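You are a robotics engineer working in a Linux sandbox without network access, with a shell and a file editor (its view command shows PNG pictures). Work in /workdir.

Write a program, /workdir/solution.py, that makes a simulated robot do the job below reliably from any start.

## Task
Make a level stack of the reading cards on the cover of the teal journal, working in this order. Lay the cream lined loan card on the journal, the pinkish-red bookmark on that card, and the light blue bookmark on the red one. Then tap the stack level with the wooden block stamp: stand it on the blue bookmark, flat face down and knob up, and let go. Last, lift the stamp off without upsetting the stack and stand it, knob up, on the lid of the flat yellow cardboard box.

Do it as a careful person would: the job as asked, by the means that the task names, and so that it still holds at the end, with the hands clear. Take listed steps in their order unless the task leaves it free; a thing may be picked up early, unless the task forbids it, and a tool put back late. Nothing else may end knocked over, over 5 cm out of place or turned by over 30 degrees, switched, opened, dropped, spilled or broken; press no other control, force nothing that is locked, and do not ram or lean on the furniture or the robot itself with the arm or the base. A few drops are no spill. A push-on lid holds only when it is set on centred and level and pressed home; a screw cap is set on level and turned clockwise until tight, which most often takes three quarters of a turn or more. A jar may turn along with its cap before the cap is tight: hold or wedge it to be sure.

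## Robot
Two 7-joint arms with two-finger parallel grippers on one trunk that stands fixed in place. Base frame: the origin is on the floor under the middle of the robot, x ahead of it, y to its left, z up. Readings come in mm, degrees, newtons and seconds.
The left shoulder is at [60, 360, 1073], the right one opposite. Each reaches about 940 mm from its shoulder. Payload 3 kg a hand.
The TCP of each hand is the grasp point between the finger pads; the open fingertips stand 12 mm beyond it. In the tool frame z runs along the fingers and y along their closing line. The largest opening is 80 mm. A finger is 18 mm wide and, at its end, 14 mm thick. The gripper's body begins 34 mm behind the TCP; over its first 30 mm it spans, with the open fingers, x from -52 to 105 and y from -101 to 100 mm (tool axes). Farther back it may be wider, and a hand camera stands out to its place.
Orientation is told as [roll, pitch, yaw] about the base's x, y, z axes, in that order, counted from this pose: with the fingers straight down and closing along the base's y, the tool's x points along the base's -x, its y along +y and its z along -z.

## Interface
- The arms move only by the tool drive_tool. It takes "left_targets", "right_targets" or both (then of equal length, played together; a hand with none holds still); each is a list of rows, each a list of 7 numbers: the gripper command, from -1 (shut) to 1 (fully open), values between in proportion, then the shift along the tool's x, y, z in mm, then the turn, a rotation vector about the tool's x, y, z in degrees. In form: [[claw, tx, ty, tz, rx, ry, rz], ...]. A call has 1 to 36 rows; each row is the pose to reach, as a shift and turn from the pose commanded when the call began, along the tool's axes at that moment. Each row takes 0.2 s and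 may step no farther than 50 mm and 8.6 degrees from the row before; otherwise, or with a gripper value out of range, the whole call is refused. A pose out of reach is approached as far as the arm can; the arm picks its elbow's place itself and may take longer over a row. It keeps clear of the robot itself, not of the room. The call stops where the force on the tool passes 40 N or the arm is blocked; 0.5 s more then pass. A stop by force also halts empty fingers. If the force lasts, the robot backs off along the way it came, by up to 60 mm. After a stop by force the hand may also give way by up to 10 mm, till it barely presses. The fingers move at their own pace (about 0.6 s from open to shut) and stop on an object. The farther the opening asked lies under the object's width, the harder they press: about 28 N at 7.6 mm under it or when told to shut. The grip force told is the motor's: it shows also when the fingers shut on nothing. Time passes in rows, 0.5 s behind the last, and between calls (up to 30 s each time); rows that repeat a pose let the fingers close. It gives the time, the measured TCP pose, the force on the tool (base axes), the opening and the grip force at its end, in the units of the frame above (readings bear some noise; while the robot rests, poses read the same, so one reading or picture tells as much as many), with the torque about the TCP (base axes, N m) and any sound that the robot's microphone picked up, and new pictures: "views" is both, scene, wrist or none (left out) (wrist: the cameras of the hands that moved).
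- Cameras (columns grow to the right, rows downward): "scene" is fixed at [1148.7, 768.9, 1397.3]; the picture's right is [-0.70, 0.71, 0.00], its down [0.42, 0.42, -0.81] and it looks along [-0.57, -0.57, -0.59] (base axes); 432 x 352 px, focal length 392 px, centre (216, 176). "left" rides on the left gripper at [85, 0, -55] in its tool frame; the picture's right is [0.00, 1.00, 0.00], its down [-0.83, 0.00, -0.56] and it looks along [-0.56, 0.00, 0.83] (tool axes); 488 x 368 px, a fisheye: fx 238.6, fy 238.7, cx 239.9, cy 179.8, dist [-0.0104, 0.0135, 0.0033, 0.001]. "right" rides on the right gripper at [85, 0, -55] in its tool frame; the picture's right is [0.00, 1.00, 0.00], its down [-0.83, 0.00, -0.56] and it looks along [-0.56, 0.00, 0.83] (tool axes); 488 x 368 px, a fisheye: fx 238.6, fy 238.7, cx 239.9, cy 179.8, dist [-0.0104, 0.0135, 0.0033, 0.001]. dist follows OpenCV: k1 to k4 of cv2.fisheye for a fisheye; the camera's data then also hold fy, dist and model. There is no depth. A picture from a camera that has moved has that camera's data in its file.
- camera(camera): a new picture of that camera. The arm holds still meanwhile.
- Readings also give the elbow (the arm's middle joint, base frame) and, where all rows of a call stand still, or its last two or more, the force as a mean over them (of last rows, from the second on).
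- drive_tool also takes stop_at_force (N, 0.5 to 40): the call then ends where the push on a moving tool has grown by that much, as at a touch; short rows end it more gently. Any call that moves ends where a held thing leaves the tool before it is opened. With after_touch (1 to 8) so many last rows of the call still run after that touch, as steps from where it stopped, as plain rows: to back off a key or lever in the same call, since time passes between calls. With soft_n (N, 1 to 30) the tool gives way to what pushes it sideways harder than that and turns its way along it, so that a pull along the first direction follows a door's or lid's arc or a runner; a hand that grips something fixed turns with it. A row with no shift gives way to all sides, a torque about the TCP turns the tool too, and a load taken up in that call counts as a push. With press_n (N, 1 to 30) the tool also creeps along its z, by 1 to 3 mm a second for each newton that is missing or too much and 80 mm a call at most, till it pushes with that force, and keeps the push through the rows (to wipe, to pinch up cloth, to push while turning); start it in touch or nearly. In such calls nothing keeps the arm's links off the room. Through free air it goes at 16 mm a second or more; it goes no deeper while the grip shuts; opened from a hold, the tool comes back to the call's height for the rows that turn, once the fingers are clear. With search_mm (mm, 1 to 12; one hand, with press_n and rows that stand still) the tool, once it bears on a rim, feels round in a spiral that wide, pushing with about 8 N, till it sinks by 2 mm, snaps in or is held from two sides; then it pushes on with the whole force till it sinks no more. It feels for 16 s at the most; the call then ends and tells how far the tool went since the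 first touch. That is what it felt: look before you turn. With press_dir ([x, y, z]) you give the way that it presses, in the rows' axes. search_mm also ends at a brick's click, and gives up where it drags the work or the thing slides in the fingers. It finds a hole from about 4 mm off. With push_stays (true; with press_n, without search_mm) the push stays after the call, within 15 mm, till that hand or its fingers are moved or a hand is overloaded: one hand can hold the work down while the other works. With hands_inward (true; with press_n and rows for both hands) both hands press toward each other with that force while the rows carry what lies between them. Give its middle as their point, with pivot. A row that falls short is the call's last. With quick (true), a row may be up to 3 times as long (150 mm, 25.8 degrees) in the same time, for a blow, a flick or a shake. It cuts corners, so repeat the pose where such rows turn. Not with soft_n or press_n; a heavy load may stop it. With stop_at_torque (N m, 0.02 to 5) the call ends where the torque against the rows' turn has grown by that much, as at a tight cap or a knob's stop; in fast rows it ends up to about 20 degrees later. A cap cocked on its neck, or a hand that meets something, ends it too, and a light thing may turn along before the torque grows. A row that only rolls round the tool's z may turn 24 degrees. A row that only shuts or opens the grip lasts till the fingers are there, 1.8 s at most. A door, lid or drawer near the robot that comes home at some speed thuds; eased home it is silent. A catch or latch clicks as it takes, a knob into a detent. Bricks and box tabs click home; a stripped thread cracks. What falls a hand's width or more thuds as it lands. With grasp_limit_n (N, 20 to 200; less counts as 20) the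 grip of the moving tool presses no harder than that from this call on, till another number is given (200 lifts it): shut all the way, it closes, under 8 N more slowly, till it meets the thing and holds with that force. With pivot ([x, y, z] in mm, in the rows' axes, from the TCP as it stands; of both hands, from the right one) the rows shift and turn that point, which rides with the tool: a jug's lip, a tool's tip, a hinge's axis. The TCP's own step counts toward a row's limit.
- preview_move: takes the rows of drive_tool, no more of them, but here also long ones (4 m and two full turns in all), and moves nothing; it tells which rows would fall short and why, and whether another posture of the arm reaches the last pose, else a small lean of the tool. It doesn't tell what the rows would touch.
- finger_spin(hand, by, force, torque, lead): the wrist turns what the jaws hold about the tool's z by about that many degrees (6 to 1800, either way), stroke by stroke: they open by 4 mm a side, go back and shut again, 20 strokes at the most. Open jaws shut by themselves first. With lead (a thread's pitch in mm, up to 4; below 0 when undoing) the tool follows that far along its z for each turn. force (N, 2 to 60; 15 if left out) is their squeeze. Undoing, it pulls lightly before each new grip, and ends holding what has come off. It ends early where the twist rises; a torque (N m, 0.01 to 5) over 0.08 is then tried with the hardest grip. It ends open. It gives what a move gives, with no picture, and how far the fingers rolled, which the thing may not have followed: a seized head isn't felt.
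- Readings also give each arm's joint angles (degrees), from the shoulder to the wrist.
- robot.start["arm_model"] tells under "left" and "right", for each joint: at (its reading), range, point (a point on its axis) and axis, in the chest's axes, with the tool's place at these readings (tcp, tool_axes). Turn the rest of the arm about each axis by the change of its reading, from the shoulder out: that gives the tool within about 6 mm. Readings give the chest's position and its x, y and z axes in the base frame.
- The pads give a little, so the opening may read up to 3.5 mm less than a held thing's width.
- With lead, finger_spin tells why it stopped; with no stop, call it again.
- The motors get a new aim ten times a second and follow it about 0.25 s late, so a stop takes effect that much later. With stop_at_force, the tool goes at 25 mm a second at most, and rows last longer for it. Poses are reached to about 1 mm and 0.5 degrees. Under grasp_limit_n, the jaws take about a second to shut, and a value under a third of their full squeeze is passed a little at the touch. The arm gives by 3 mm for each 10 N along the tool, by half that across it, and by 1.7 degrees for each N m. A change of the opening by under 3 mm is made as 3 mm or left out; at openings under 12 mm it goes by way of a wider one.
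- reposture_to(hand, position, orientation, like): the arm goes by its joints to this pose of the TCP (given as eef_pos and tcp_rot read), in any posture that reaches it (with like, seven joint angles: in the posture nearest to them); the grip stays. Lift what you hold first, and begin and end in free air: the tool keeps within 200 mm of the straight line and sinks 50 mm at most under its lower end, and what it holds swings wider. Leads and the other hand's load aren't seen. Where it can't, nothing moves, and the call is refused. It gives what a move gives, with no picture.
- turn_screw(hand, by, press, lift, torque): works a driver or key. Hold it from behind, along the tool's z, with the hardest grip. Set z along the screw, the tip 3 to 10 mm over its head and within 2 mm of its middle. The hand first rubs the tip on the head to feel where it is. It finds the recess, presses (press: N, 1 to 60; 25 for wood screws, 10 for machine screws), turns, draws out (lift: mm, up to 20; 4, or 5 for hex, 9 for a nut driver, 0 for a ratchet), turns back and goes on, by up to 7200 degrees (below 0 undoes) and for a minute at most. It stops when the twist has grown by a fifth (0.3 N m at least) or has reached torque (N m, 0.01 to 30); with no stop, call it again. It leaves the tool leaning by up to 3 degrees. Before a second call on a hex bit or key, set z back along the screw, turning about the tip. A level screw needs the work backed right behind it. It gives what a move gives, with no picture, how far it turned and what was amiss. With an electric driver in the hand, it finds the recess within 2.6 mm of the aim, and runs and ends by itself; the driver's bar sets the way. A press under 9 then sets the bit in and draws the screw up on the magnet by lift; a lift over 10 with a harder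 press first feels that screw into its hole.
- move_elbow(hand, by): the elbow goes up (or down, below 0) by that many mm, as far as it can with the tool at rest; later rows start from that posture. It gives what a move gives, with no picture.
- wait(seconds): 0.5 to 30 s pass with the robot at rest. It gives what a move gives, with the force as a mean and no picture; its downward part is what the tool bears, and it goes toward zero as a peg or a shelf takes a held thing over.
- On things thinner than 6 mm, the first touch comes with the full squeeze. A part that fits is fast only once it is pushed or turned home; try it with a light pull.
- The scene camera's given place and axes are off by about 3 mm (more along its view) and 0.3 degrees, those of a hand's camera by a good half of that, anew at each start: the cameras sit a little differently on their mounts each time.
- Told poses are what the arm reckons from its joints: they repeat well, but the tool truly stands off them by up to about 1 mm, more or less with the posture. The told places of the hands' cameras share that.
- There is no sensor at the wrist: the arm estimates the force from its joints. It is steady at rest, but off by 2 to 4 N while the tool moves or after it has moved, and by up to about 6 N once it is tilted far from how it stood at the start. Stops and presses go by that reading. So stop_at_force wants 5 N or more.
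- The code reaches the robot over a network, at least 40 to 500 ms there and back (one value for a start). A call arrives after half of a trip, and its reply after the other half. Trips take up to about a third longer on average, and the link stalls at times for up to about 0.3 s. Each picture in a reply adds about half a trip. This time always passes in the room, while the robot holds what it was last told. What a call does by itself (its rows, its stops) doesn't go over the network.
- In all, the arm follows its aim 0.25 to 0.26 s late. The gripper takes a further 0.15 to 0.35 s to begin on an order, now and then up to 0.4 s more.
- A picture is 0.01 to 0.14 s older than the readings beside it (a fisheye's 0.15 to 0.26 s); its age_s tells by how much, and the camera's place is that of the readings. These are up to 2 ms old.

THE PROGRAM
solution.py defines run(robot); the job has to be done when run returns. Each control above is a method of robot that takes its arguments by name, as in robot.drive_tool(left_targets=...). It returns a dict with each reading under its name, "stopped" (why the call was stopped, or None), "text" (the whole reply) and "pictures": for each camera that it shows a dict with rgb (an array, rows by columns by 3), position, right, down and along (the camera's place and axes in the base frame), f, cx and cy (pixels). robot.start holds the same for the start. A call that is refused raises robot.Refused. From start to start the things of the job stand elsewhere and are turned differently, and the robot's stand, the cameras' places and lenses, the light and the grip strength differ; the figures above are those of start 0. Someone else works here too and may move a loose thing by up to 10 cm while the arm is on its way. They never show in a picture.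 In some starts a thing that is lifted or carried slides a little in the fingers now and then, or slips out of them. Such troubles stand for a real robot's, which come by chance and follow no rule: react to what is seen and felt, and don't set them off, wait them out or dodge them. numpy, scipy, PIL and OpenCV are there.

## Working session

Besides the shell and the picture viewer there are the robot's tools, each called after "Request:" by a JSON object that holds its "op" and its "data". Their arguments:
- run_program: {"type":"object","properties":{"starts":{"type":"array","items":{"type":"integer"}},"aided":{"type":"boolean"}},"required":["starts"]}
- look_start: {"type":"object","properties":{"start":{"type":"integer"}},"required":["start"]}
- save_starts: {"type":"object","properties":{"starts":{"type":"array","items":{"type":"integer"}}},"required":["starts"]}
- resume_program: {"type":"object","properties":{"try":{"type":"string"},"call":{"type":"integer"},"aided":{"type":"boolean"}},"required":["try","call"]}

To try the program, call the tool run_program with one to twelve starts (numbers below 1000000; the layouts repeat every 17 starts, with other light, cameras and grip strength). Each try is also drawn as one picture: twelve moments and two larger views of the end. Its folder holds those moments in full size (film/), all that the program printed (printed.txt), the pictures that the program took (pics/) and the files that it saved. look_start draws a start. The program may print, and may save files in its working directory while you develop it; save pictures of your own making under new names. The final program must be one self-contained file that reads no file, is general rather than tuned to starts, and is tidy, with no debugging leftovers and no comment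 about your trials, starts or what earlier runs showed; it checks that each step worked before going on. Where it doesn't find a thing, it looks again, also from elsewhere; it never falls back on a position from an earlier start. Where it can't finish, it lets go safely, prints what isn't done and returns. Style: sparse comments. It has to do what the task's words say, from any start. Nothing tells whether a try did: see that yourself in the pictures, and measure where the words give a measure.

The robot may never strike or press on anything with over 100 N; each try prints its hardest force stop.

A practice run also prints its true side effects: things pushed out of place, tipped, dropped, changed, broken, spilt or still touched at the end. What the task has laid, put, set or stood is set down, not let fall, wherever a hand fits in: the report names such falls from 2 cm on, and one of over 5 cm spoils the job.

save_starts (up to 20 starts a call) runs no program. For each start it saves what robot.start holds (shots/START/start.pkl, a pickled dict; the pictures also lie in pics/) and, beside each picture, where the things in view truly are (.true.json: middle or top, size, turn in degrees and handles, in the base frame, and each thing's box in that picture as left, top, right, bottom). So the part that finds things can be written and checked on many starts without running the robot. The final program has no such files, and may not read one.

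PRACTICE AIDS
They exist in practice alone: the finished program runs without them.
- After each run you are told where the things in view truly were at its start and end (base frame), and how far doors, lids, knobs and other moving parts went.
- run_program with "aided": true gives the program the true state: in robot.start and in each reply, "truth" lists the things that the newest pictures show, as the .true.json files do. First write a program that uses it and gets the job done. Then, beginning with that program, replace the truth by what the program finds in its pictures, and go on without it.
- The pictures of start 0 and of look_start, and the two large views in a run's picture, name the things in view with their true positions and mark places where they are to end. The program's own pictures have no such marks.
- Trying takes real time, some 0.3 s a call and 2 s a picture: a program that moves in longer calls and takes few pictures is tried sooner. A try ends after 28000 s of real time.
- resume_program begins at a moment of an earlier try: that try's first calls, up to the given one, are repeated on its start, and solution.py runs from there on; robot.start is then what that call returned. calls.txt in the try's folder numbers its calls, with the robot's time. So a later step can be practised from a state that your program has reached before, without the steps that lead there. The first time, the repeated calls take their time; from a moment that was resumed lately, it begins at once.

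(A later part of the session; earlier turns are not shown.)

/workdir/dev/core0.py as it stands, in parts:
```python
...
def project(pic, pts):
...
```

Request:
{"op": "run_program", "data": {"starts": [17,18,19,20,21,22,23,24,25], "aided": true}}

```text
start 17: the program ran to its end; ended at 8 s after 4 calls; force stops 0; side effects: none; picture: runs/006_start17/film.png
truly, at the start (base frame, mm): loan card middle [584.0, 507.0, 760.0], turned 117.0 degrees; hand-bound journal middle [674.0, 190.0, 769.0], turned -137.0 degrees; wooden bookmark middle [663.0, -33.0, 761.0], turned 132.0 degrees; wooden bookmark middle [623.0, -285.0, 761.0], turned -65.0 degrees; rubber stamp middle [871.0, 451.0, 796.0], turned 42.0 degrees; book plate box middle [787.0, -142.0, 771.0], turned 3.0 degrees; press-on nail set middle [817.0, 343.0, 771.0], turned -84.0 degrees; tag embosser lever middle [941.0, -147.0, 979.0], turned to -0.0 degrees (shut 0.0, open 70.0); press-on nail set middle [862.0, 348.0, 771.0], turned -80.0 degrees; badge press lever middle [950.0, 106.0, 1064.0], turned to -0.0 degrees (shut 0.0, open 70.0); leather tag middle [906.0, -246.0, 762.0], turned -84.0 degrees; press-on nail set middle [907.0, 352.0, 771.0], turned -76.0 degrees; tag embosser ram middle [957.0, -145.0, 824.0], slid to -0.0 (shut -1.0, open 30.0); badge middle [864.0, -24.0, 763.0], turned -84.0 degrees; badge press ram middle [972.0, 108.0, 853.0], slid to -0.0 (shut -1.0, open 34.0)
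truly, at the end (base frame, mm): loan card middle [584.0, 507.0, 760.0], turned 117.0 degrees; hand-bound journal middle [674.0, 190.0, 769.0], turned -137.0 degrees; wooden bookmark middle [663.0, -33.0, 761.0], turned 132.0 degrees; wooden bookmark middle [623.0, -285.0, 761.0], turned -65.0 degrees; rubber stamp middle [871.0, 451.0, 796.0], turned 42.0 degrees; book plate box middle [787.0, -142.0, 771.0], turned 3.0 degrees; tag embosser lever middle [941.0, -147.0, 979.0], turned to -0.0 degrees (shut 0.0, open 70.0); badge press lever middle [950.0, 106.0, 1064.0], turned to -0.0 degrees (shut 0.0, open 70.0); badge press ram middle [972.0, 108.0, 853.0], slid to -0.0 (shut -1.0, open 34.0); tag embosser ram middle [957.0, -145.0, 824.0], slid to -0.0 (shut -1.0, open 30.0); badge middle [864.0, -24.0, 763.0], turned -84.0 degrees; press-on nail set middle [817.0, 343.0, 771.0], turned -84.0 degrees; leather tag middle [906.0, -246.0, 762.0], turned -84.0 degrees; badge press die slide middle [965.0, 107.0, 787.0], slid to 0.0 (shut 0.0, open 65.0); press-on nail set middle [862.0, 348.0, 771.0], turned -80.0 degrees; badge middle [932.0, -17.0, 763.0], turned -75.0 degrees
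truly, parts that move: tag embosser lever turns from 0 (shut) to 70 (open) degrees: -0 at the start, -0 to -0 on the way, -0 at the end; badge press lever turns from 0 (shut) to 70 (open) degrees: -0 at the start, -0 to -0 on the way, -0 at the end; tag embosser ram slides from -1 (shut) to 30 (open) mm: -0 at the start, -0 to -0 on the way, -0 at the end; badge press ram slides from -1 (shut) to 34 (open) mm: -0 at the start, -0 to -0 on the way, -0 at the end; nail lamp 30 second button slides from 0 (shut) to 3 (open) mm: -0 at the start, -0 to -0 on the way, -0 at the end; nail lamp 60 second button slides from 0 (shut) to 3 (open) mm: -0 at the start, -0 to -0 on the way, -0 at the end; nail lamp tray slides from 0 (shut) to 120 (open) mm: 0 at the start, 0 to 0 on the way, 0 at the end; book press hand wheel turns from 0 (shut) to 1080 (open) degrees: 0 at the start, 0 to 0 on the way, 0 at the end

start 18: the program ran to its end; ended at 9 s after 4 calls; force stops 0; side effects: none; picture: runs/006_start18/film.png
truly, at the start (base frame, mm): loan card middle [729.0, 493.0, 760.0], turned 121.0 degrees; hand-bound journal middle [598.0, 62.0, 769.0], turned 24.0 degrees; wooden bookmark middle [596.0, -91.0, 761.0], turned 0.0 degrees; wooden bookmark middle [590.0, -193.0, 761.0], turned 128.0 degrees; rubber stamp middle [883.0, 120.0, 796.0], turned -136.0 degrees; book plate box middle [735.0, -437.0, 771.0], turned 123.0 degrees; tag embosser lever middle [863.0, -251.0, 979.0], turned to -0.0 degrees (shut 0.0, open 70.0); leather tag middle [812.0, -343.0, 762.0], turned -94.0 degrees; tag embosser ram middle [878.0, -252.0, 824.0], slid to -0.0 (shut -1.0, open 30.0); badge press lever middle [913.0, -4.0, 1064.0], turned to -0.0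 degrees (shut 0.0, open 70.0); badge middle [807.0, -117.0, 763.0], turned -94.0 degrees; press-on nail set middle [822.0, 253.0, 771.0], turned -94.0 degrees; press-on nail set middle [867.0, 250.0, 771.0], turned -90.0 degrees; badge middle [875.0, -121.0, 763.0], turned -85.0 degrees; leather tag middle [906.0, -349.0, 762.0], turned -89.0 degrees
truly, at the end (base frame, mm): loan card middle [729.0, 493.0, 760.0], turned 121.0 degrees; hand-bound journal middle [598.0, 62.0, 769.0], turned 24.0 degrees; wooden bookmark middle [596.0, -91.0, 761.0], turned 0.0 degrees; wooden bookmark middle [590.0, -193.0, 761.0], turned 128.0 degrees; rubber stamp middle [883.0, 120.0, 796.0], turned -136.0 degrees; book plate box middle [735.0, -437.0, 771.0], turned 123.0 degrees; tag embosser lever middle [863.0, -251.0, 979.0], turned to -0.0 degrees (shut 0.0, open 70.0); badge press lever middle [913.0, -4.0, 1064.0], turned to -0.0 degrees (shut 0.0, open 70.0); badge middle [807.0, -117.0, 763.0], turned -94.0 degrees; tag embosser ram middle [878.0, -252.0, 824.0], slid to -0.0 (shut -1.0, open 30.0); press-on nail set middle [822.0, 253.0, 771.0], turned -94.0 degrees; badge middle [875.0, -121.0, 763.0], turned -85.0 degrees; badge press ram middle [935.0, -5.0, 853.0], slid to -0.0 (shut -1.0, open 34.0); press-on nail set middle [867.0, 250.0, 771.0], turned -90.0 degrees; press-on nail set middle [912.0, 247.0, 771.0], turned -86.0 degrees; leather tag middle [812.0, -343.0, 762.0], turned -94.0 degrees
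truly, parts that move: tag embosser lever turns from 0 (shut) to 70 (open) degrees: -0 at the start, -0 to -0 on the way, -0 at the end; tag embosser ram slides from -1 (shut) to 30 (open) mm: -0 at the start, -0 to -0 on the way, -0 at the end; badge press lever turns from 0 (shut) to 70 (open) degrees: -0 at the start, -0 to -0 on the way, -0 at the end; book press hand wheel turns from 0 (shut) to 1080 (open) degrees: 0 at the start, 0 to 0 on the way, 0 at the end; book press platen slides from -1 (shut) to 40 (open) mm: 0 at the start, 0 to 0 on the way, 0 at the end; nail lamp 30 second button slides from 0 (shut) to 3 (open) mm: -0 at the start, -0 to -0 on the way, -0 at the end; nail lamp 60 second button slides from 0 (shut) to 3 (open) mm: -0 at the start, -0 to -0 on the way, -0 at the end; badge press ram slides from -1 (shut) to 34 (open) mm: -0 at the start, -0 to -0 on the way, -0 at the end

start 19: the program ran to its end; ended at 9 s after 4 calls; force stops 0; side effects: none; picture: runs/006_start19/film.png
truly, at the start (base frame, mm): loan card middle [608.0, 291.0, 760.0], turned -142.0 degrees; hand-bound journal middle [583.0, 38.0, 769.0], turned -168.0 degrees; wooden bookmark middle [730.0, -98.0, 761.0], turned 81.0 degrees; wooden bookmark middle [614.0, -247.0, 761.0], turned -125.0 degrees; rubber stamp middle [781.0, 82.0, 796.0], turned -140.0 degrees; book plate box middle [708.0, -484.0, 771.0], turned 22.0 degrees; press-on nail set middle [800.0, 286.0, 771.0], turned -86.0 degrees; press-on nail set middle [845.0, 289.0, 771.0], turned -82.0 degrees; badge press lever middle [928.0, 45.0, 1064.0], turned to -0.0 degrees (shut 0.0, open 70.0); press-on nail set middle [890.0, 293.0, 771.0], turned -78.0 degrees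; badge press ram middle [949.0, 46.0, 853.0], slid to -0.0 (shut -1.0, open 34.0); badge press die slide middle [942.0, 46.0, 787.0], slid to 0.0 (shut 0.0, open 65.0); nail lamp 60 second button middle [960.0, 423.0, 852.0], slid to -0.0 (shut 0.0, open 3.0); badge middle [839.0, -82.0, 763.0], turned -86.0 degrees; nail lamp 30 second button middle [954.0, 503.0, 852.0], slid to -0.0 (shut 0.0, open 3.0); badge middle [906.0, -77.0, 763.0], turned -77.0 degrees
truly, at the end (base frame, mm): loan card middle [608.0, 291.0, 760.0], turned -142.0 degrees; hand-bound journal middle [583.0, 38.0, 769.0], turned -168.0 degrees; wooden bookmark middle [730.0, -98.0, 761.0], turned 81.0 degrees; wooden bookmark middle [614.0, -247.0, 761.0], turned -125.0 degrees; rubber stamp middle [781.0, 82.0, 796.0], turned -140.0 degrees; book plate box middle [708.0, -484.0, 771.0], turned 22.0 degrees; tag embosser lever middle [913.0, -207.0, 979.0], turned to -0.0 degrees (shut 0.0, open 70.0); badge press lever middle [928.0, 45.0, 1064.0], turned to -0.0 degrees (shut 0.0, open 70.0); badge middle [839.0, -82.0, 763.0], turned -86.0 degrees; press-on nail set middle [800.0, 286.0, 771.0], turned -86.0 degrees; tag embosser ram middle [928.0, -206.0, 824.0], slid to -0.0 (shut -1.0, open 30.0); badge press ram middle [949.0, 46.0, 853.0], slid to -0.0 (shut -1.0, open 34.0); press-on nail set middle [845.0, 289.0, 771.0], turned -82.0 degrees; badge middle [906.0, -77.0, 763.0], turned -77.0 degrees; press-on nail set middle [890.0, 293.0, 771.0], turned -78.0 degrees; badge press die slide middle [942.0, 46.0, 787.0], slid to 0.0 (shut 0.0, open 65.0)
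truly, parts that move: badge press lever turns from 0 (shut) to 70 (open) degrees: -0 at the start, -0 to -0 on the way, -0 at the end; badge press ram slides from -1 (shut) to 34 (open) mm: -0 at the start, -0 to -0 on the way, -0 at the end; badge press die slide slides from 0 (shut) to 65 (open) mm: 0 at the start, 0 to 0 on the way, 0 at the end; nail lamp 60 second button slides from 0 (shut) to 3 (open) mm: -0 at the start, -0 to -0 on the way, -0 at the end; nail lamp 30 second button slides from 0 (shut) to 3 (open) mm: -0 at the start, -0 to -0 on the way, -0 at the end; tag embosser lever turns from 0 (shut) to 70 (open) degrees: -0 at the start, -0 to -0 on the way, -0 at the end; book press hand wheel turns from 0 (shut) to 1080 (open) degrees: 0 at the start, 0 to 0 on the way, 0 at the end; photo printer ribbon lid turns from 0 (shut) to 100 (open) degrees: -0 at the start, -0 to -0 on the way, -0 at the end

start 20: the program ran to its end; ended at 10 s after 4 calls; force stops 0; side effects: none; picture: runs/006_start20/film.png
truly, at the start (base frame, mm): loan card middle [698.0, 347.0, 760.0], turned 164.0 degrees; hand-bound journal middle [680.0, -44.0, 769.0], turned 172.0 degrees; wooden bookmark middle [560.0, 49.0, 761.0], turned 94.0 degrees; wooden bookmark middle [658.0, -194.0, 761.0], turned 117.0 degrees; rubber stamp middle [871.0, 282.0, 796.0], turned -151.0 degrees; book plate box middle [664.0, -464.0, 771.0], turned 124.0 degrees; tag embosser lever middle [856.0, -319.0, 979.0], turned to -0.0 degrees (shut 0.0, open 70.0); badge middle [804.0, -184.0, 763.0], turned -96.0 degrees; leather tag middle [802.0, -410.0, 762.0], turned -96.0 degrees; tag embosser ram middle [871.0, -321.0, 824.0], slid to -0.0 (shut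 -1.0, open 30.0); badge middle [872.0, -190.0, 763.0], turned -87.0 degrees
truly, at the end (base frame, mm): loan card middle [698.0, 347.0, 760.0], turned 164.0 degrees; hand-bound journal middle [680.0, -44.0, 769.0], turned 172.0 degrees; wooden bookmark middle [560.0, 49.0, 761.0], turned 94.0 degrees; wooden bookmark middle [658.0, -194.0, 761.0], turned 117.0 degrees; rubber stamp middle [871.0, 282.0, 796.0], turned -151.0 degrees; book plate box middle [664.0, -464.0, 771.0], turned 124.0 degrees; badge press lever middle [914.0, -74.0, 1064.0], turned to -0.0 degrees (shut 0.0, open 70.0); tag embosser lever middle [856.0, -319.0, 979.0], turned to -0.0 degrees (shut 0.0, open 70.0); badge middle [804.0, -184.0, 763.0], turned -96.0 degrees; press-on nail set middle [830.0, 186.0, 771.0], turned -96.0 degrees; badge press ram middle [935.0, -76.0, 853.0], slid to -0.0 (shut -1.0, open 34.0); press-on nail set middle [875.0, 181.0, 771.0], turned -92.0 degrees; tag embosser ram middle [871.0, -321.0, 824.0], slid to -0.0 (shut -1.0, open 30.0); badge middle [872.0, -190.0, 763.0], turned -87.0 degrees; badge press die slide middle [928.0, -75.0, 787.0], slid to 0.0 (shut 0.0, open 65.0); press-on nail set middle [919.0, 177.0, 771.0], turned -88.0 degrees
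truly, parts that move: tag embosser lever turns from 0 (shut) to 70 (open) degrees: -0 at the start, -0 to -0 on the way, -0 at the end; tag embosser ram slides from -1 (shut) to 30 (open) mm: -0 at the start, -0 to -0 on the way, -0 at the end; badge press lever turns from 0 (shut) to 70 (open) degrees: -0 at the start, -0 to -0 on the way, -0 at the end; book press hand wheel turns from 0 (shut) to 1080 (open) degrees: 0 at the start, 0 to 0 on the way, 0 at the end; book press platen slides from -1 (shut) to 40 (open) mm: 0 at the start, 0 to 0 on the way, 0 at the end; nail lamp 60 second button slides from 0 (shut) to 3 (open) mm: -0 at the start, -0 to -0 on the way, -0 at the end; badge press ram slides from -1 (shut) to 34 (open) mm: -0 at the start, -0 to -0 on the way, -0 at the end; badge press die slide slides from 0 (shut) to 65 (open) mm: 0 at the start, 0 to 0 on the way, 0 at the end

start 21: the program ran to its end; ended at 9 s after 4 calls; force stops 0; side effects: none; picture: runs/006_start21/film.png
truly, at the start (base frame, mm): loan card middle [728.0, 483.0, 760.0], turned -45.0 degrees; hand-bound journal middle [646.0, 172.0, 769.0], turned 177.0 degrees; wooden bookmark middle [745.0, 149.0, 761.0], turned 93.0 degrees; wooden bookmark middle [697.0, -178.0, 761.0], turned 116.0 degrees; rubber stamp middle [791.0, 144.0, 796.0], turned 175.0 degrees; book plate box middle [661.0, -404.0, 771.0], turned 92.0 degrees; tag embosser lever middle [885.0, -196.0, 979.0], turned to -0.0 degrees (shut 0.0, open 70.0); press-on nail set middle [780.0, 299.0, 771.0], turned -87.0 degrees; tag embosser ram middle [900.0, -195.0, 824.0], slid to -0.0 (shut -1.0, open 30.0); badge press lever middle [903.0, 56.0, 1064.0], turned to -0.0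 degrees (shut 0.0, open 70.0); badge middle [812.0, -70.0, 763.0], turned -87.0 degrees; press-on nail set middle [825.0, 301.0, 771.0], turned -83.0 degrees; leather tag middle [846.0, -294.0, 762.0], turned -87.0 degrees; press-on nail set middle [870.0, 304.0, 771.0], turned -79.0 degrees; badge middle [880.0, -66.0, 763.0], turned -78.0 degrees; leather tag middle [941.0, -288.0, 762.0], turned -82.0 degrees
truly, at the end (base frame, mm): loan card middle [728.0, 483.0, 760.0], turned -45.0 degrees; hand-bound journal middle [646.0, 172.0, 769.0], turned 177.0 degrees; wooden bookmark middle [745.0, 149.0, 761.0], turned 93.0 degrees; wooden bookmark middle [697.0, -178.0, 761.0], turned 116.0 degrees; rubber stamp middle [791.0, 144.0, 796.0], turned 175.0 degrees; book plate box middle [661.0, -404.0, 771.0], turned 92.0 degrees; tag embosser lever middle [885.0, -196.0, 979.0], turned to -0.0 degrees (shut 0.0, open 70.0); badge press lever middle [903.0, 56.0, 1064.0], turned to -0.0 degrees (shut 0.0, open 70.0); tag embosser ram middle [900.0, -195.0, 824.0], slid to -0.0 (shut -1.0, open 30.0); badge press ram middle [925.0, 57.0, 853.0], slid to -0.0 (shut -1.0, open 34.0); badge middle [812.0, -70.0, 763.0], turned -87.0 degrees; press-on nail set middle [780.0, 299.0, 771.0], turned -87.0 degrees; press-on nail set middle [825.0, 301.0, 771.0], turned -83.0 degrees; badge middle [880.0, -66.0, 763.0], turned -78.0 degrees; badge press die slide middle [918.0, 56.0, 787.0], slid to 0.0 (shut 0.0, open 65.0); leather tag middle [846.0, -294.0, 762.0], turned -87.0 degrees
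truly, parts that move: tag embosser lever turns from 0 (shut) to 70 (open) degrees: -0 at the start, -0 to -0 on the way, -0 at the end; tag embosser ram slides from -1 (shut) to 30 (open) mm: -0 at the start, -0 to -0 on the way, -0 at the end; badge press lever turns from 0 (shut) to 70 (open) degrees: -0 at the start, -0 to -0 on the way, -0 at the end; nail lamp 30 second button slides from 0 (shut) to 3 (open) mm: -0 at the start, -0 to -0 on the way, -0 at the end; book press hand wheel turns from 0 (shut) to 1080 (open) degrees: 0 at the start, 0 to 0 on the way, 0 at the end; nail lamp 60 second button slides from 0 (shut) to 3 (open) mm: -0 at the start, -0 to -0 on the way, -0 at the end; book press platen slides from -1 (shut) to 40 (open) mm: 0 at the start, 0 to 0 on the way, 0 at the end; photo printer ribbon lid turns from 0 (shut) to 100 (open) degrees: -0 at the start, -0 to -0 on the way, -0 at the end

start 22: the program ran to its end; ended at 12 s after 4 calls; force stops 0; side effects: none; picture: runs/006_start22/film.png
truly, at the start (base frame, mm): loan card middle [582.0, 425.0, 760.0], turned -46.0 degrees; hand-bound journal middle [577.0, 189.0, 769.0], turned -175.0 degrees; wooden bookmark middle [608.0, -41.0, 761.0], turned 169.0 degrees; wooden bookmark middle [577.0, -162.0, 761.0], turned 172.0 degrees; rubber stamp middle [813.0, 109.0, 796.0], turned -79.0 degrees; book plate box middle [731.0, -477.0, 771.0], turned 128.0 degrees; tag embosser lever middle [868.0, -197.0, 979.0], turned to -0.0 degrees (shut 0.0, open 70.0); press-on nail set middle [792.0, 303.0, 771.0], turned -90.0 degrees; press-on nail set middle [837.0, 303.0, 771.0], turned -86.0 degrees; badge press lever middle [901.0, 53.0, 1064.0], turned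 to -0.0 degrees (shut 0.0, open 70.0); badge press ram middle [922.0, 53.0, 853.0], slid to -0.0 (shut -1.0, open 34.0); press-on nail set middle [882.0, 303.0, 771.0], turned -82.0 degrees; tag embosser ram middle [883.0, -197.0, 824.0], slid to -0.0 (shut -1.0, open 30.0); badge middle [803.0, -67.0, 763.0], turned -90.0 degrees; badge press die slide middle [916.0, 53.0, 787.0], slid to 0.0 (shut 0.0, open 65.0); leather tag middle [824.0, -292.0, 762.0], turned -90.0 degrees
truly, at the end (base frame, mm): loan card middle [582.0, 425.0, 760.0], turned -46.0 degrees; hand-bound journal middle [577.0, 189.0, 769.0], turned -175.0 degrees; wooden bookmark middle [608.0, -41.0, 761.0], turned 169.0 degrees; wooden bookmark middle [577.0, -162.0, 761.0], turned 172.0 degrees; rubber stamp middle [813.0, 109.0, 796.0], turned -79.0 degrees; book plate box middle [731.0, -477.0, 771.0], turned 128.0 degrees; tag embosser lever middle [868.0, -197.0, 979.0], turned to -0.0 degrees (shut 0.0, open 70.0); badge press lever middle [901.0, 53.0, 1064.0], turned to -0.0 degrees (shut 0.0, open 70.0); tag embosser ram middle [883.0, -197.0, 824.0], slid to -0.0 (shut -1.0, open 30.0); badge press ram middle [922.0, 53.0, 853.0], slid to -0.0 (shut -1.0, open 34.0); badge middle [803.0, -67.0, 763.0], turned -90.0 degrees; press-on nail set middle [792.0, 303.0, 771.0], turned -90.0 degrees; badge middle [871.0, -67.0, 763.0], turned -81.0 degrees; leather tag middle [824.0, -292.0, 762.0], turned -90.0 degrees; press-on nail set middle [837.0, 303.0, 771.0], turned -86.0 degrees; badge press die slide middle [916.0, 53.0, 787.0], slid to 0.0 (shut 0.0, open 65.0)
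truly, parts that move: tag embosser lever turns from 0 (shut) to 70 (open) degrees: -0 at the start, -0 to -0 on the way, -0 at the end; badge press lever turns from 0 (shut) to 70 (open) degrees: -0 at the start, -0 to -0 on the way, -0 at the end; badge press ram slides from -1 (shut) to 34 (open) mm: -0 at the start, -0 to -0 on the way, -0 at the end; tag embosser ram slides from -1 (shut) to 30 (open) mm: -0 at the start, -0 to -0 on the way, -0 at the end; badge press die slide slides from 0 (shut) to 65 (open) mm: 0 at the start, 0 to 0 on the way, 0 at the end; book press hand wheel turns from 0 (shut) to 1080 (open) degrees: 0 at the start, 0 to 0 on the way, 0 at the end; nail lamp 30 second button slides from 0 (shut) to 3 (open) mm: -0 at the start, -0 to -0 on the way, -0 at the end; book press platen slides from -1 (shut) to 40 (open) mm: 0 at the start, 0 to 0 on the way, 0 at the end

start 23: the program ran to its end; ended at 9 s after 4 calls; force stops 0; side effects: none; picture: runs/006_start23/film.png
truly, at the start (base frame, mm): loan card middle [672.0, 365.0, 760.0], turned -28.0 degrees; hand-bound journal middle [784.0, 87.0, 769.0], turned 92.0 degrees; wooden bookmark middle [706.0, -89.0, 761.0], turned 60.0 degrees; wooden bookmark middle [613.0, -189.0, 761.0], turned 178.0 degrees; rubber stamp middle [939.0, 163.0, 796.0], turned 145.0 degrees; book plate box middle [753.0, -336.0, 771.0], turned -12.0 degrees; tag embosser lever middle [921.0, -232.0, 979.0], turned to -0.0 degrees (shut 0.0, open 70.0); press-on nail set middle [828.0, 264.0, 771.0], turned -88.0 degrees; leather tag middle [879.0, -329.0, 762.0], turned -88.0 degrees; badge middle [851.0, -105.0, 763.0], turned -88.0 degrees; tag embosser ram middle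 [936.0, -232.0, 824.0], slid to -0.0 (shut -1.0, open 30.0); badge press lever middle [945.0, 19.0, 1064.0], turned to -0.0 degrees (shut 0.0, open 70.0); press-on nail set middle [873.0, 266.0, 771.0], turned -84.0 degrees; press-on nail set middle [918.0, 268.0, 771.0], turned -80.0 degrees; badge middle [919.0, -102.0, 763.0], turned -79.0 degrees
truly, at the end (base frame, mm): loan card middle [672.0, 365.0, 760.0], turned -28.0 degrees; hand-bound journal middle [784.0, 87.0, 769.0], turned 92.0 degrees; wooden bookmark middle [706.0, -89.0, 761.0], turned 60.0 degrees; wooden bookmark middle [613.0, -189.0, 761.0], turned 178.0 degrees; rubber stamp middle [939.0, 163.0, 796.0], turned 145.0 degrees; book plate box middle [753.0, -336.0, 771.0], turned -12.0 degrees; tag embosser lever middle [921.0, -232.0, 979.0], turned to -0.0 degrees (shut 0.0, open 70.0); badge press lever middle [945.0, 19.0, 1064.0], turned to -0.0 degrees (shut 0.0, open 70.0); badge middle [851.0, -105.0, 763.0], turned -88.0 degrees; press-on nail set middle [828.0, 264.0, 771.0], turned -88.0 degrees; tag embosser ram middle [936.0, -232.0, 824.0], slid to -0.0 (shut -1.0, open 30.0); press-on nail set middle [873.0, 266.0, 771.0], turned -84.0 degrees; badge press ram middle [967.0, 19.0, 853.0], slid to -0.0 (shut -1.0, open 34.0); badge middle [919.0, -102.0, 763.0], turned -79.0 degrees; press-on nail set middle [918.0, 268.0, 771.0], turned -80.0 degrees; leather tag middle [879.0, -329.0, 762.0], turned -88.0 degrees
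truly, parts that move: tag embosser lever turns from 0 (shut) to 70 (open) degrees: -0 at the start, -0 to -0 on the way, -0 at the end; tag embosser ram slides from -1 (shut) to 30 (open) mm: -0 at the start, -0 to -0 on the way, -0 at the end; badge press lever turns from 0 (shut) to 70 (open) degrees: -0 at the start, -0 to -0 on the way, -0 at the end; book press hand wheel turns from 0 (shut) to 1080 (open) degrees: 0 at the start, 0 to 0 on the way, 0 at the end; nail lamp 30 second button slides from 0 (shut) to 3 (open) mm: -0 at the start, -0 to -0 on the way, -0 at the end; nail lamp 60 second button slides from 0 (shut) to 3 (open) mm: -0 at the start, -0 to -0 on the way, -0 at the end; book press platen slides from -1 (shut) to 40 (open) mm: 0 at the start, 0 to 0 on the way, 0 at the end; badge press ram slides from -1 (shut) to 34 (open) mm: -0 at the start, -0 to -0 on the way, -0 at the end

start 24: the program ran to its end; ended at 9 s after 4 calls; force stops 0; side effects: none; picture: runs/006_start24/film.png
truly, at the start (base frame, mm): loan card middle [602.0, 357.0, 760.0], turned -145.0 degrees; hand-bound journal middle [632.0, 194.0, 769.0], turned -8.0 degrees; wooden bookmark middle [698.0, 17.0, 761.0], turned 90.0 degrees; wooden bookmark middle [719.0, -131.0, 761.0], turned -55.0 degrees; rubber stamp middle [803.0, 90.0, 796.0], turned 45.0 degrees; book plate box middle [714.0, -349.0, 771.0], turned 46.0 degrees; press-on nail set middle [826.0, 319.0, 771.0], turned -89.0 degrees; tag embosser lever middle [905.0, -181.0, 979.0], turned to -0.0 degrees (shut 0.0, open 70.0); press-on nail set middle [871.0, 319.0, 771.0], turned -85.0 degrees
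truly, at the end (base frame, mm): loan card middle [602.0, 357.0, 760.0], turned -145.0 degrees; hand-bound journal middle [632.0, 194.0, 769.0], turned -8.0 degrees; wooden bookmark middle [698.0, 17.0, 761.0], turned 90.0 degrees; wooden bookmark middle [719.0, -131.0, 761.0], turned -55.0 degrees; rubber stamp middle [803.0, 90.0, 796.0], turned 45.0 degrees; book plate box middle [714.0, -349.0, 771.0], turned 46.0 degrees; tag embosser lever middle [905.0, -181.0, 979.0], turned to -0.0 degrees (shut 0.0, open 70.0); badge press lever middle [937.0, 70.0, 1064.0], turned to -0.0 degrees (shut 0.0, open 70.0); tag embosser ram middle [921.0, -180.0, 824.0], slid to -0.0 (shut -1.0, open 30.0); badge middle [840.0, -51.0, 763.0], turned -89.0 degrees; badge press ram middle [958.0, 70.0, 853.0], slid to -0.0 (shut -1.0, open 34.0); press-on nail set middle [826.0, 319.0, 771.0], turned -89.0 degrees; leather tag middle [862.0, -276.0, 762.0], turned -89.0 degrees; badge middle [907.0, -51.0, 763.0], turned -80.0 degrees; badge press die slide middle [951.0, 70.0, 787.0], slid to 0.0 (shut 0.0, open 65.0); press-on nail set middle [871.0, 319.0, 771.0], turned -85.0 degrees
truly, parts that move: tag embosser lever turns from 0 (shut) to 70 (open) degrees: -0 at the start, -0 to -0 on the way, -0 at the end; badge press lever turns from 0 (shut) to 70 (open) degrees: -0 at the start, -0 to -0 on the way, -0 at the end; book press hand wheel turns from 0 (shut) to 1080 (open) degrees: 0 at the start, 0 to 0 on the way, 0 at the end; nail lamp 30 second button slides from 0 (shut) to 3 (open) mm: -0 at the start, -0 to -0 on the way, -0 at the end; book press platen slides from -1 (shut) to 40 (open) mm: 0 at the start, 0 to 0 on the way, 0 at the end; nail lamp 60 second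 button slides from 0 (shut) to 3 (open) mm: -0 at the start, -0 to -0 on the way, -0 at the end; craft desk right top drawer slides from 0 (shut) to 328 (open) mm: 0 at the start, 0 to 0 on the way, 0 at the end; tag embosser ram slides from -1 (shut) to 30 (open) mm: -0 at the start, -0 to -0 on the way, -0 at the end

start 25: the program ran to its end; ended at 9 s after 4 calls; force stops 0; side effects: none; picture: runs/006_start25/film.png
truly, at the start (base frame, mm): loan card middle [612.0, 364.0, 760.0], turned -21.0 degrees; hand-bound journal middle [661.0, 181.0, 769.0], turned -86.0 degrees; wooden bookmark middle [677.0, -33.0, 761.0], turned -60.0 degrees; wooden bookmark middle [680.0, -164.0, 761.0], turned -164.0 degrees; rubber stamp middle [815.0, 91.0, 796.0], turned -103.0 degrees; book plate box middle [723.0, -297.0, 771.0], turned -149.0 degrees; press-on nail set middle [809.0, 284.0, 771.0], turned -91.0 degrees; press-on nail set middle [854.0, 283.0, 771.0], turned -87.0 degrees; tag embosser lever middle [873.0, -218.0, 979.0], turned to -0.0 degrees (shut 0.0, open 70.0); press-on nail set middle [899.0, 282.0, 771.0], turned -83.0 degrees; badge press lever middle [912.0, 32.0, 1064.0], turned to -0.0 degrees (shut 0.0, open 70.0); badge press ram middle [934.0, 31.0, 853.0], slid to -0.0 (shut -1.0, open 34.0); leather tag middle [826.0, -312.0, 762.0], turned -91.0 degrees; badge press die slide middle [927.0, 31.0, 787.0], slid to 0.0 (shut 0.0, open 65.0); tag embosser ram middle [888.0, -218.0, 824.0], slid to -0.0 (shut -1.0, open 30.0); nail lamp 60 second button middle [982.0, 405.0, 852.0], slid to -0.0 (shut 0.0, open 3.0)
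truly, at the end (base frame, mm): loan card middle [612.0, 364.0, 760.0], turned -21.0 degrees; hand-bound journal middle [661.0, 181.0, 769.0], turned -86.0 degrees; wooden bookmark middle [677.0, -33.0, 761.0], turned -60.0 degrees; wooden bookmark middle [680.0, -164.0, 761.0], turned -164.0 degrees; rubber stamp middle [815.0, 91.0, 796.0], turned -103.0 degrees; book plate box middle [723.0, -297.0, 771.0], turned -149.0 degrees; tag embosser lever middle [873.0, -218.0, 979.0], turned to -0.0 degrees (shut 0.0, open 70.0); badge press lever middle [912.0, 32.0, 1064.0], turned to -0.0 degrees (shut 0.0, open 70.0); tag embosser ram middle [888.0, -218.0, 824.0], slid to -0.0 (shut -1.0, open 30.0); badge middle [811.0, -86.0, 763.0], turned -91.0 degrees; badge press ram middle [934.0, 31.0, 853.0], slid to -0.0 (shut -1.0, open 34.0); press-on nail set middle [809.0, 284.0, 771.0], turned -91.0 degrees; badge middle [879.0, -88.0, 763.0], turned -82.0 degrees; press-on nail set middle [854.0, 283.0, 771.0], turned -87.0 degrees; leather tag middle [826.0, -312.0, 762.0], turned -91.0 degrees; badge press die slide middle [927.0, 31.0, 787.0], slid to 0.0 (shut 0.0, open 65.0)
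truly, parts that move: tag embosser lever turns from 0 (shut) to 70 (open) degrees: -0 at the start, -0 to -0 on the way, -0 at the end; badge press lever turns from 0 (shut) to 70 (open) degrees: -0 at the start, -0 to -0 on the way, -0 at the end; badge press ram slides from -1 (shut) to 34 (open) mm: -0 at the start, -0 to -0 on the way, -0 at the end; badge press die slide slides from 0 (shut) to 65 (open) mm: 0 at the start, 0 to 0 on the way, 0 at the end; tag embosser ram slides from -1 (shut) to 30 (open) mm: -0 at the start, -0 to -0 on the way, -0 at the end; nail lamp 60 second button slides from 0 (shut) to 3 (open) mm: -0 at the start, -0 to -0 on the way, -0 at the end; book press hand wheel turns from 0 (shut) to 1080 (open) degrees: 0 at the start, 0 to 0 on the way, 0 at the end; book press platen slides from -1 (shut) to 40 (open) mm: 0 at the start, 0 to 0 on the way, 0 at the end
```

```bash
cd /workdir; ls runs/006_start17; cat > dev/data.py <<'E'
import pickle,glob,re,json,numpy as np
def truth_of(n):
    d={}
    for c in ['scene','left','right']:
        for t in json.load(open(f'/workdir/shots/{n%17}/pics/000_{c}.true.json'))['things']:
            d[(t['name'],tuple(t['centre']))]=t
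    g=lambda nm:[t for k,t in d.items() if k[0]==nm]
    out={}
    for k,nm,off in (('card','loan card',0),('journal','hand-bound journal',90),('stamp','rubber stamp',0),('box','book plate box',0)):
        t=g(nm)[0]; out[k]=(np.array(t['centre'][:2]),t['yaw']+off)
    b=sorted(g('wooden bookmark'),key=lambda t:t['centre'][1])
    out['blue']=(np.array(b[0]['centre'][:2]),b[0]['yaw']); out['red']=(np.array(b[1]['centre'][:2]),b[1]['yaw'])
    return out
def surveys():
    for f in sorted(glob.glob('/workdir/runs/*/survey.pkl')):
        n=int(re.search(r'start(\d+)',f).group(1))
        yield n,pickle.load(open(f,'rb')),truth_of(n)
E
cat > dev/o.py <<'E'
import sys; sys.path.insert(0,'dev')
from data import *
from PIL import Image
S={n:r for n,r,t in surveys()}
ims=[]
for n in (21,23):
    for i,c in ((1,'left'),(2,'left'),(3,'left'),(4,'left'),(4,'right'),(2,'right')):
        ims.append(np.asarray(S[n][i]['pictures'][c]['rgb']))
Image.fromarray(np.vstack([np.hstack(ims[i:i+3]) for i in range(0,12,3)])).resize((1170,1176),Image.LANCZOS).save('dev/o.png')
E
python3 dev/o.py
```

```text
calls.txt
film
film.png
pics
printed.txt
solution.py
survey.pkl
```

View /workdir/dev/o.png

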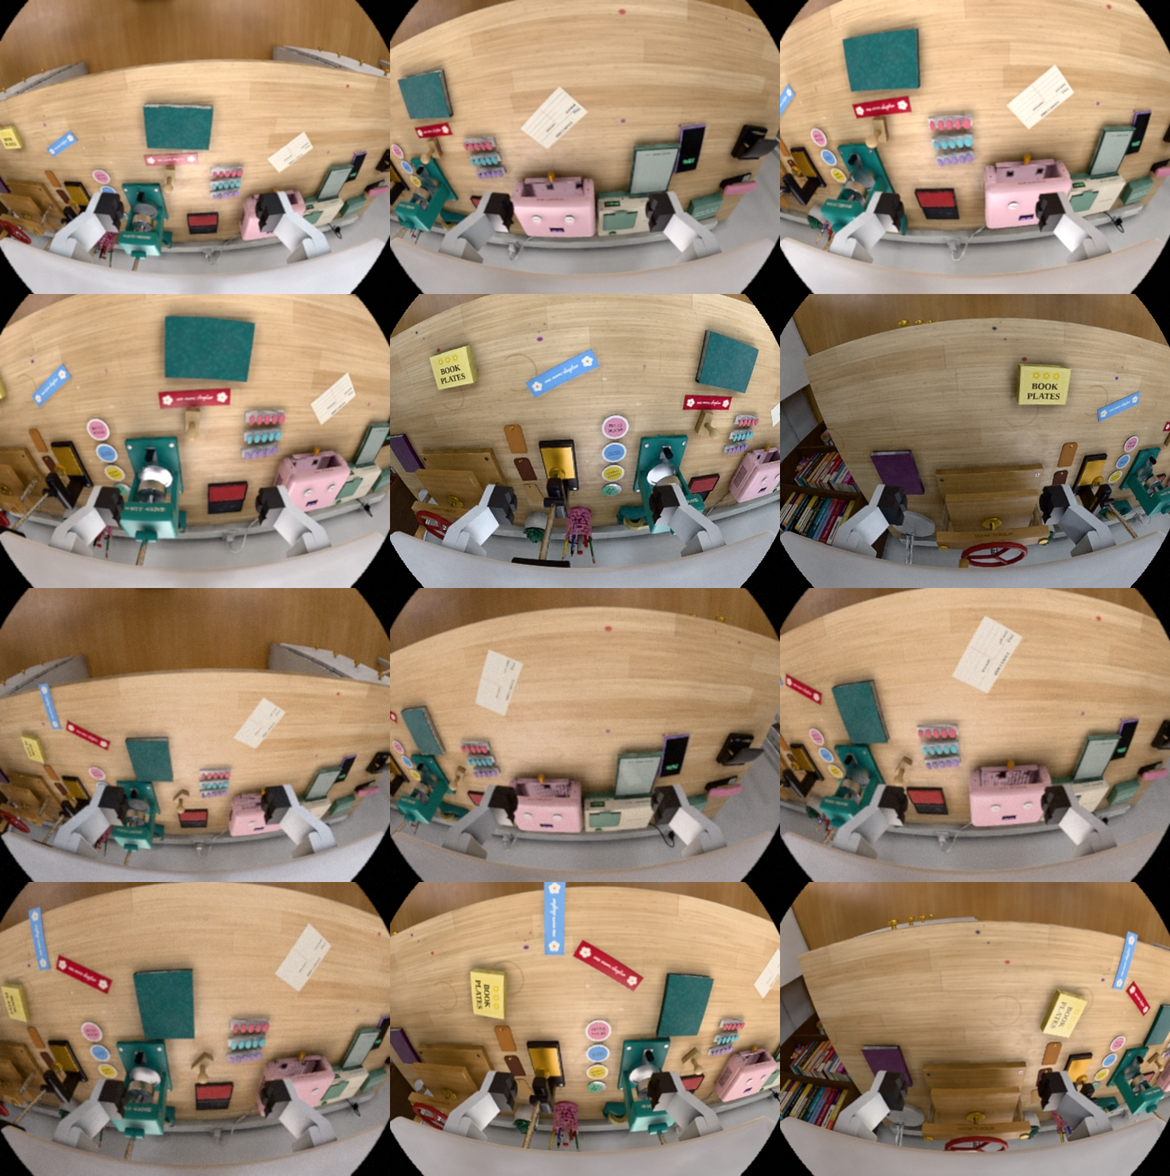

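```bash
cd /workdir; cat > dev/c1.py <<'E'
import sys; sys.path.insert(0,'dev')
from data import *; from core0 import *
np.set_printoptions(precision=2,suppress=True,linewidth=150)
SZ=dict(card=(127,76,1),journal=(150,112,17.5),red=(140,36,3),blue=(140,36,3),box=(100,75,22),stamp=(50,22,20))
def samp(pic,P):
    uv=project(pic,P); ok=(uv[:,0]>2)&(uv[:,0]<485)&(uv[:,1]>2)&(uv[:,1]<232)&(np.hypot(uv[:,0]-240,uv[:,1]-180)<245)
    uv=np.round(uv[ok]).astype(int); return np.asarray(pic['rgb'])[uv[:,1],uv[:,0]].astype(float),ok.mean()
def feat(c):
    l=np.log(c+8); return np.stack([l.mean(-1),l[...,0]-l[...,1],l[...,1]-l[...,2]],-1)
res={k:[] for k in list(SZ)+['desk','deskspread','floor']}
sets=[(r,t) for n,r,t in surveys()]+[([pickle.load(open(f'shots/{n}/start.pkl','rb'))],truth_of(n)) for n in range(17)]
for rs,T in sets:
  for r in rs:
    for c in('left','right'):
      pic=r['pictures'][c]
      X,Y=np.meshgrid(np.arange(590,800,6),np.arange(-600,600,6)); P=np.stack([X.ravel(),Y.ravel(),np.full(X.size,760)],1)
      f=feat(samp(pic,P)[0]); d=np.median(f,0); res['desk'].append(d); res['deskspread'].append(np.median(np.abs(f-d),0))
      P2=P.copy();P2[:,0]-=350;P2=P2[(np.abs(P2[:,1])<150)]; cc,ok=samp(pic,P2)
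      if len(cc)>50: res['floor'].append(np.median(feat(cc),0)-d)
      for k,(l,w,h) in SZ.items():
        xy,yaw=T[k]; a=np.radians(yaw); u,v=np.meshgrid(np.linspace(-.42,.42,15)*l,np.linspace(-.4,.4,9)*w)
        P=np.stack([xy[0]+u*np.cos(a)-v*np.sin(a),xy[1]+u*np.sin(a)+v*np.cos(a),0*u+760+h],-1).reshape(-1,3)
        cc,ok=samp(pic,P)
        if ok>.95: res[k].append(np.median(feat(cc),0)-d)
for k,v in res.items():
    v=np.array(v); print(k,len(v)); print(np.percentile(v,[0,3,20,50,80,97,100],axis=0).T)
E
python3 dev/c1.py
```

```text
card 66
[[ 0.14  0.16  0.21  0.28  0.33  0.38  0.39]
 [-0.17 -0.15 -0.14 -0.13 -0.13 -0.12 -0.11]
 [-0.23 -0.22 -0.2  -0.18 -0.16 -0.15 -0.14]]
journal 84
[[-0.84 -0.79 -0.75 -0.64 -0.51 -0.39 -0.27]
 [-1.19 -1.15 -0.97 -0.78 -0.61 -0.45 -0.42]
 [-0.28 -0.27 -0.25 -0.24 -0.22 -0.19 -0.18]]
red 97
[[-1.21 -1.11 -0.95 -0.75 -0.39  0.02  0.04]
 [ 0.09  0.15  0.65  1.12  1.49  1.86  1.96]
 [-1.06 -0.95 -0.64 -0.46 -0.35 -0.25 -0.21]]
blue 90
[[-0.13 -0.09 -0.02  0.02  0.1   0.22  0.34]
 [-0.49 -0.48 -0.44 -0.39 -0.32 -0.21 -0.2 ]
 [-0.54 -0.52 -0.5  -0.47 -0.41 -0.31 -0.28]]
box 69
[[-0.23 -0.07 -0.01  0.08  0.16  0.23  0.25]
 [-0.14 -0.1  -0.08 -0.07 -0.06 -0.06 -0.05]
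 [-0.05  0.02  0.19  0.25  0.27  0.28  0.3 ]]
stamp 79
[[-0.45 -0.4  -0.33 -0.25 -0.19 -0.08 -0.05]
 [-0.02 -0.    0.01  0.02  0.04  0.05  0.06]
 [-0.04 -0.01  0.05  0.09  0.13  0.17  0.21]]
desk 124
[[4.88 4.91 5.05 5.14 5.23 5.35 5.38]
 [0.07 0.09 0.12 0.15 0.19 0.2  0.21]
 [0.08 0.12 0.21 0.25 0.28 0.36 0.36]]
deskspread 124
[[0.03 0.05 0.06 0.07 0.09 0.16 0.22]
 [0.01 0.01 0.01 0.01 0.02 0.03 0.03]
 [0.02 0.02 0.02 0.03 0.04 0.05 0.06]]
floor 53
[[-1.07 -0.79 -0.63 -0.51 -0.39 -0.17 -0.01]
 [ 0.07  0.09  0.12  0.14  0.16  0.2   0.23]
 [-0.03  0.03  0.19  0.24  0.3   0.38  0.44]]
```

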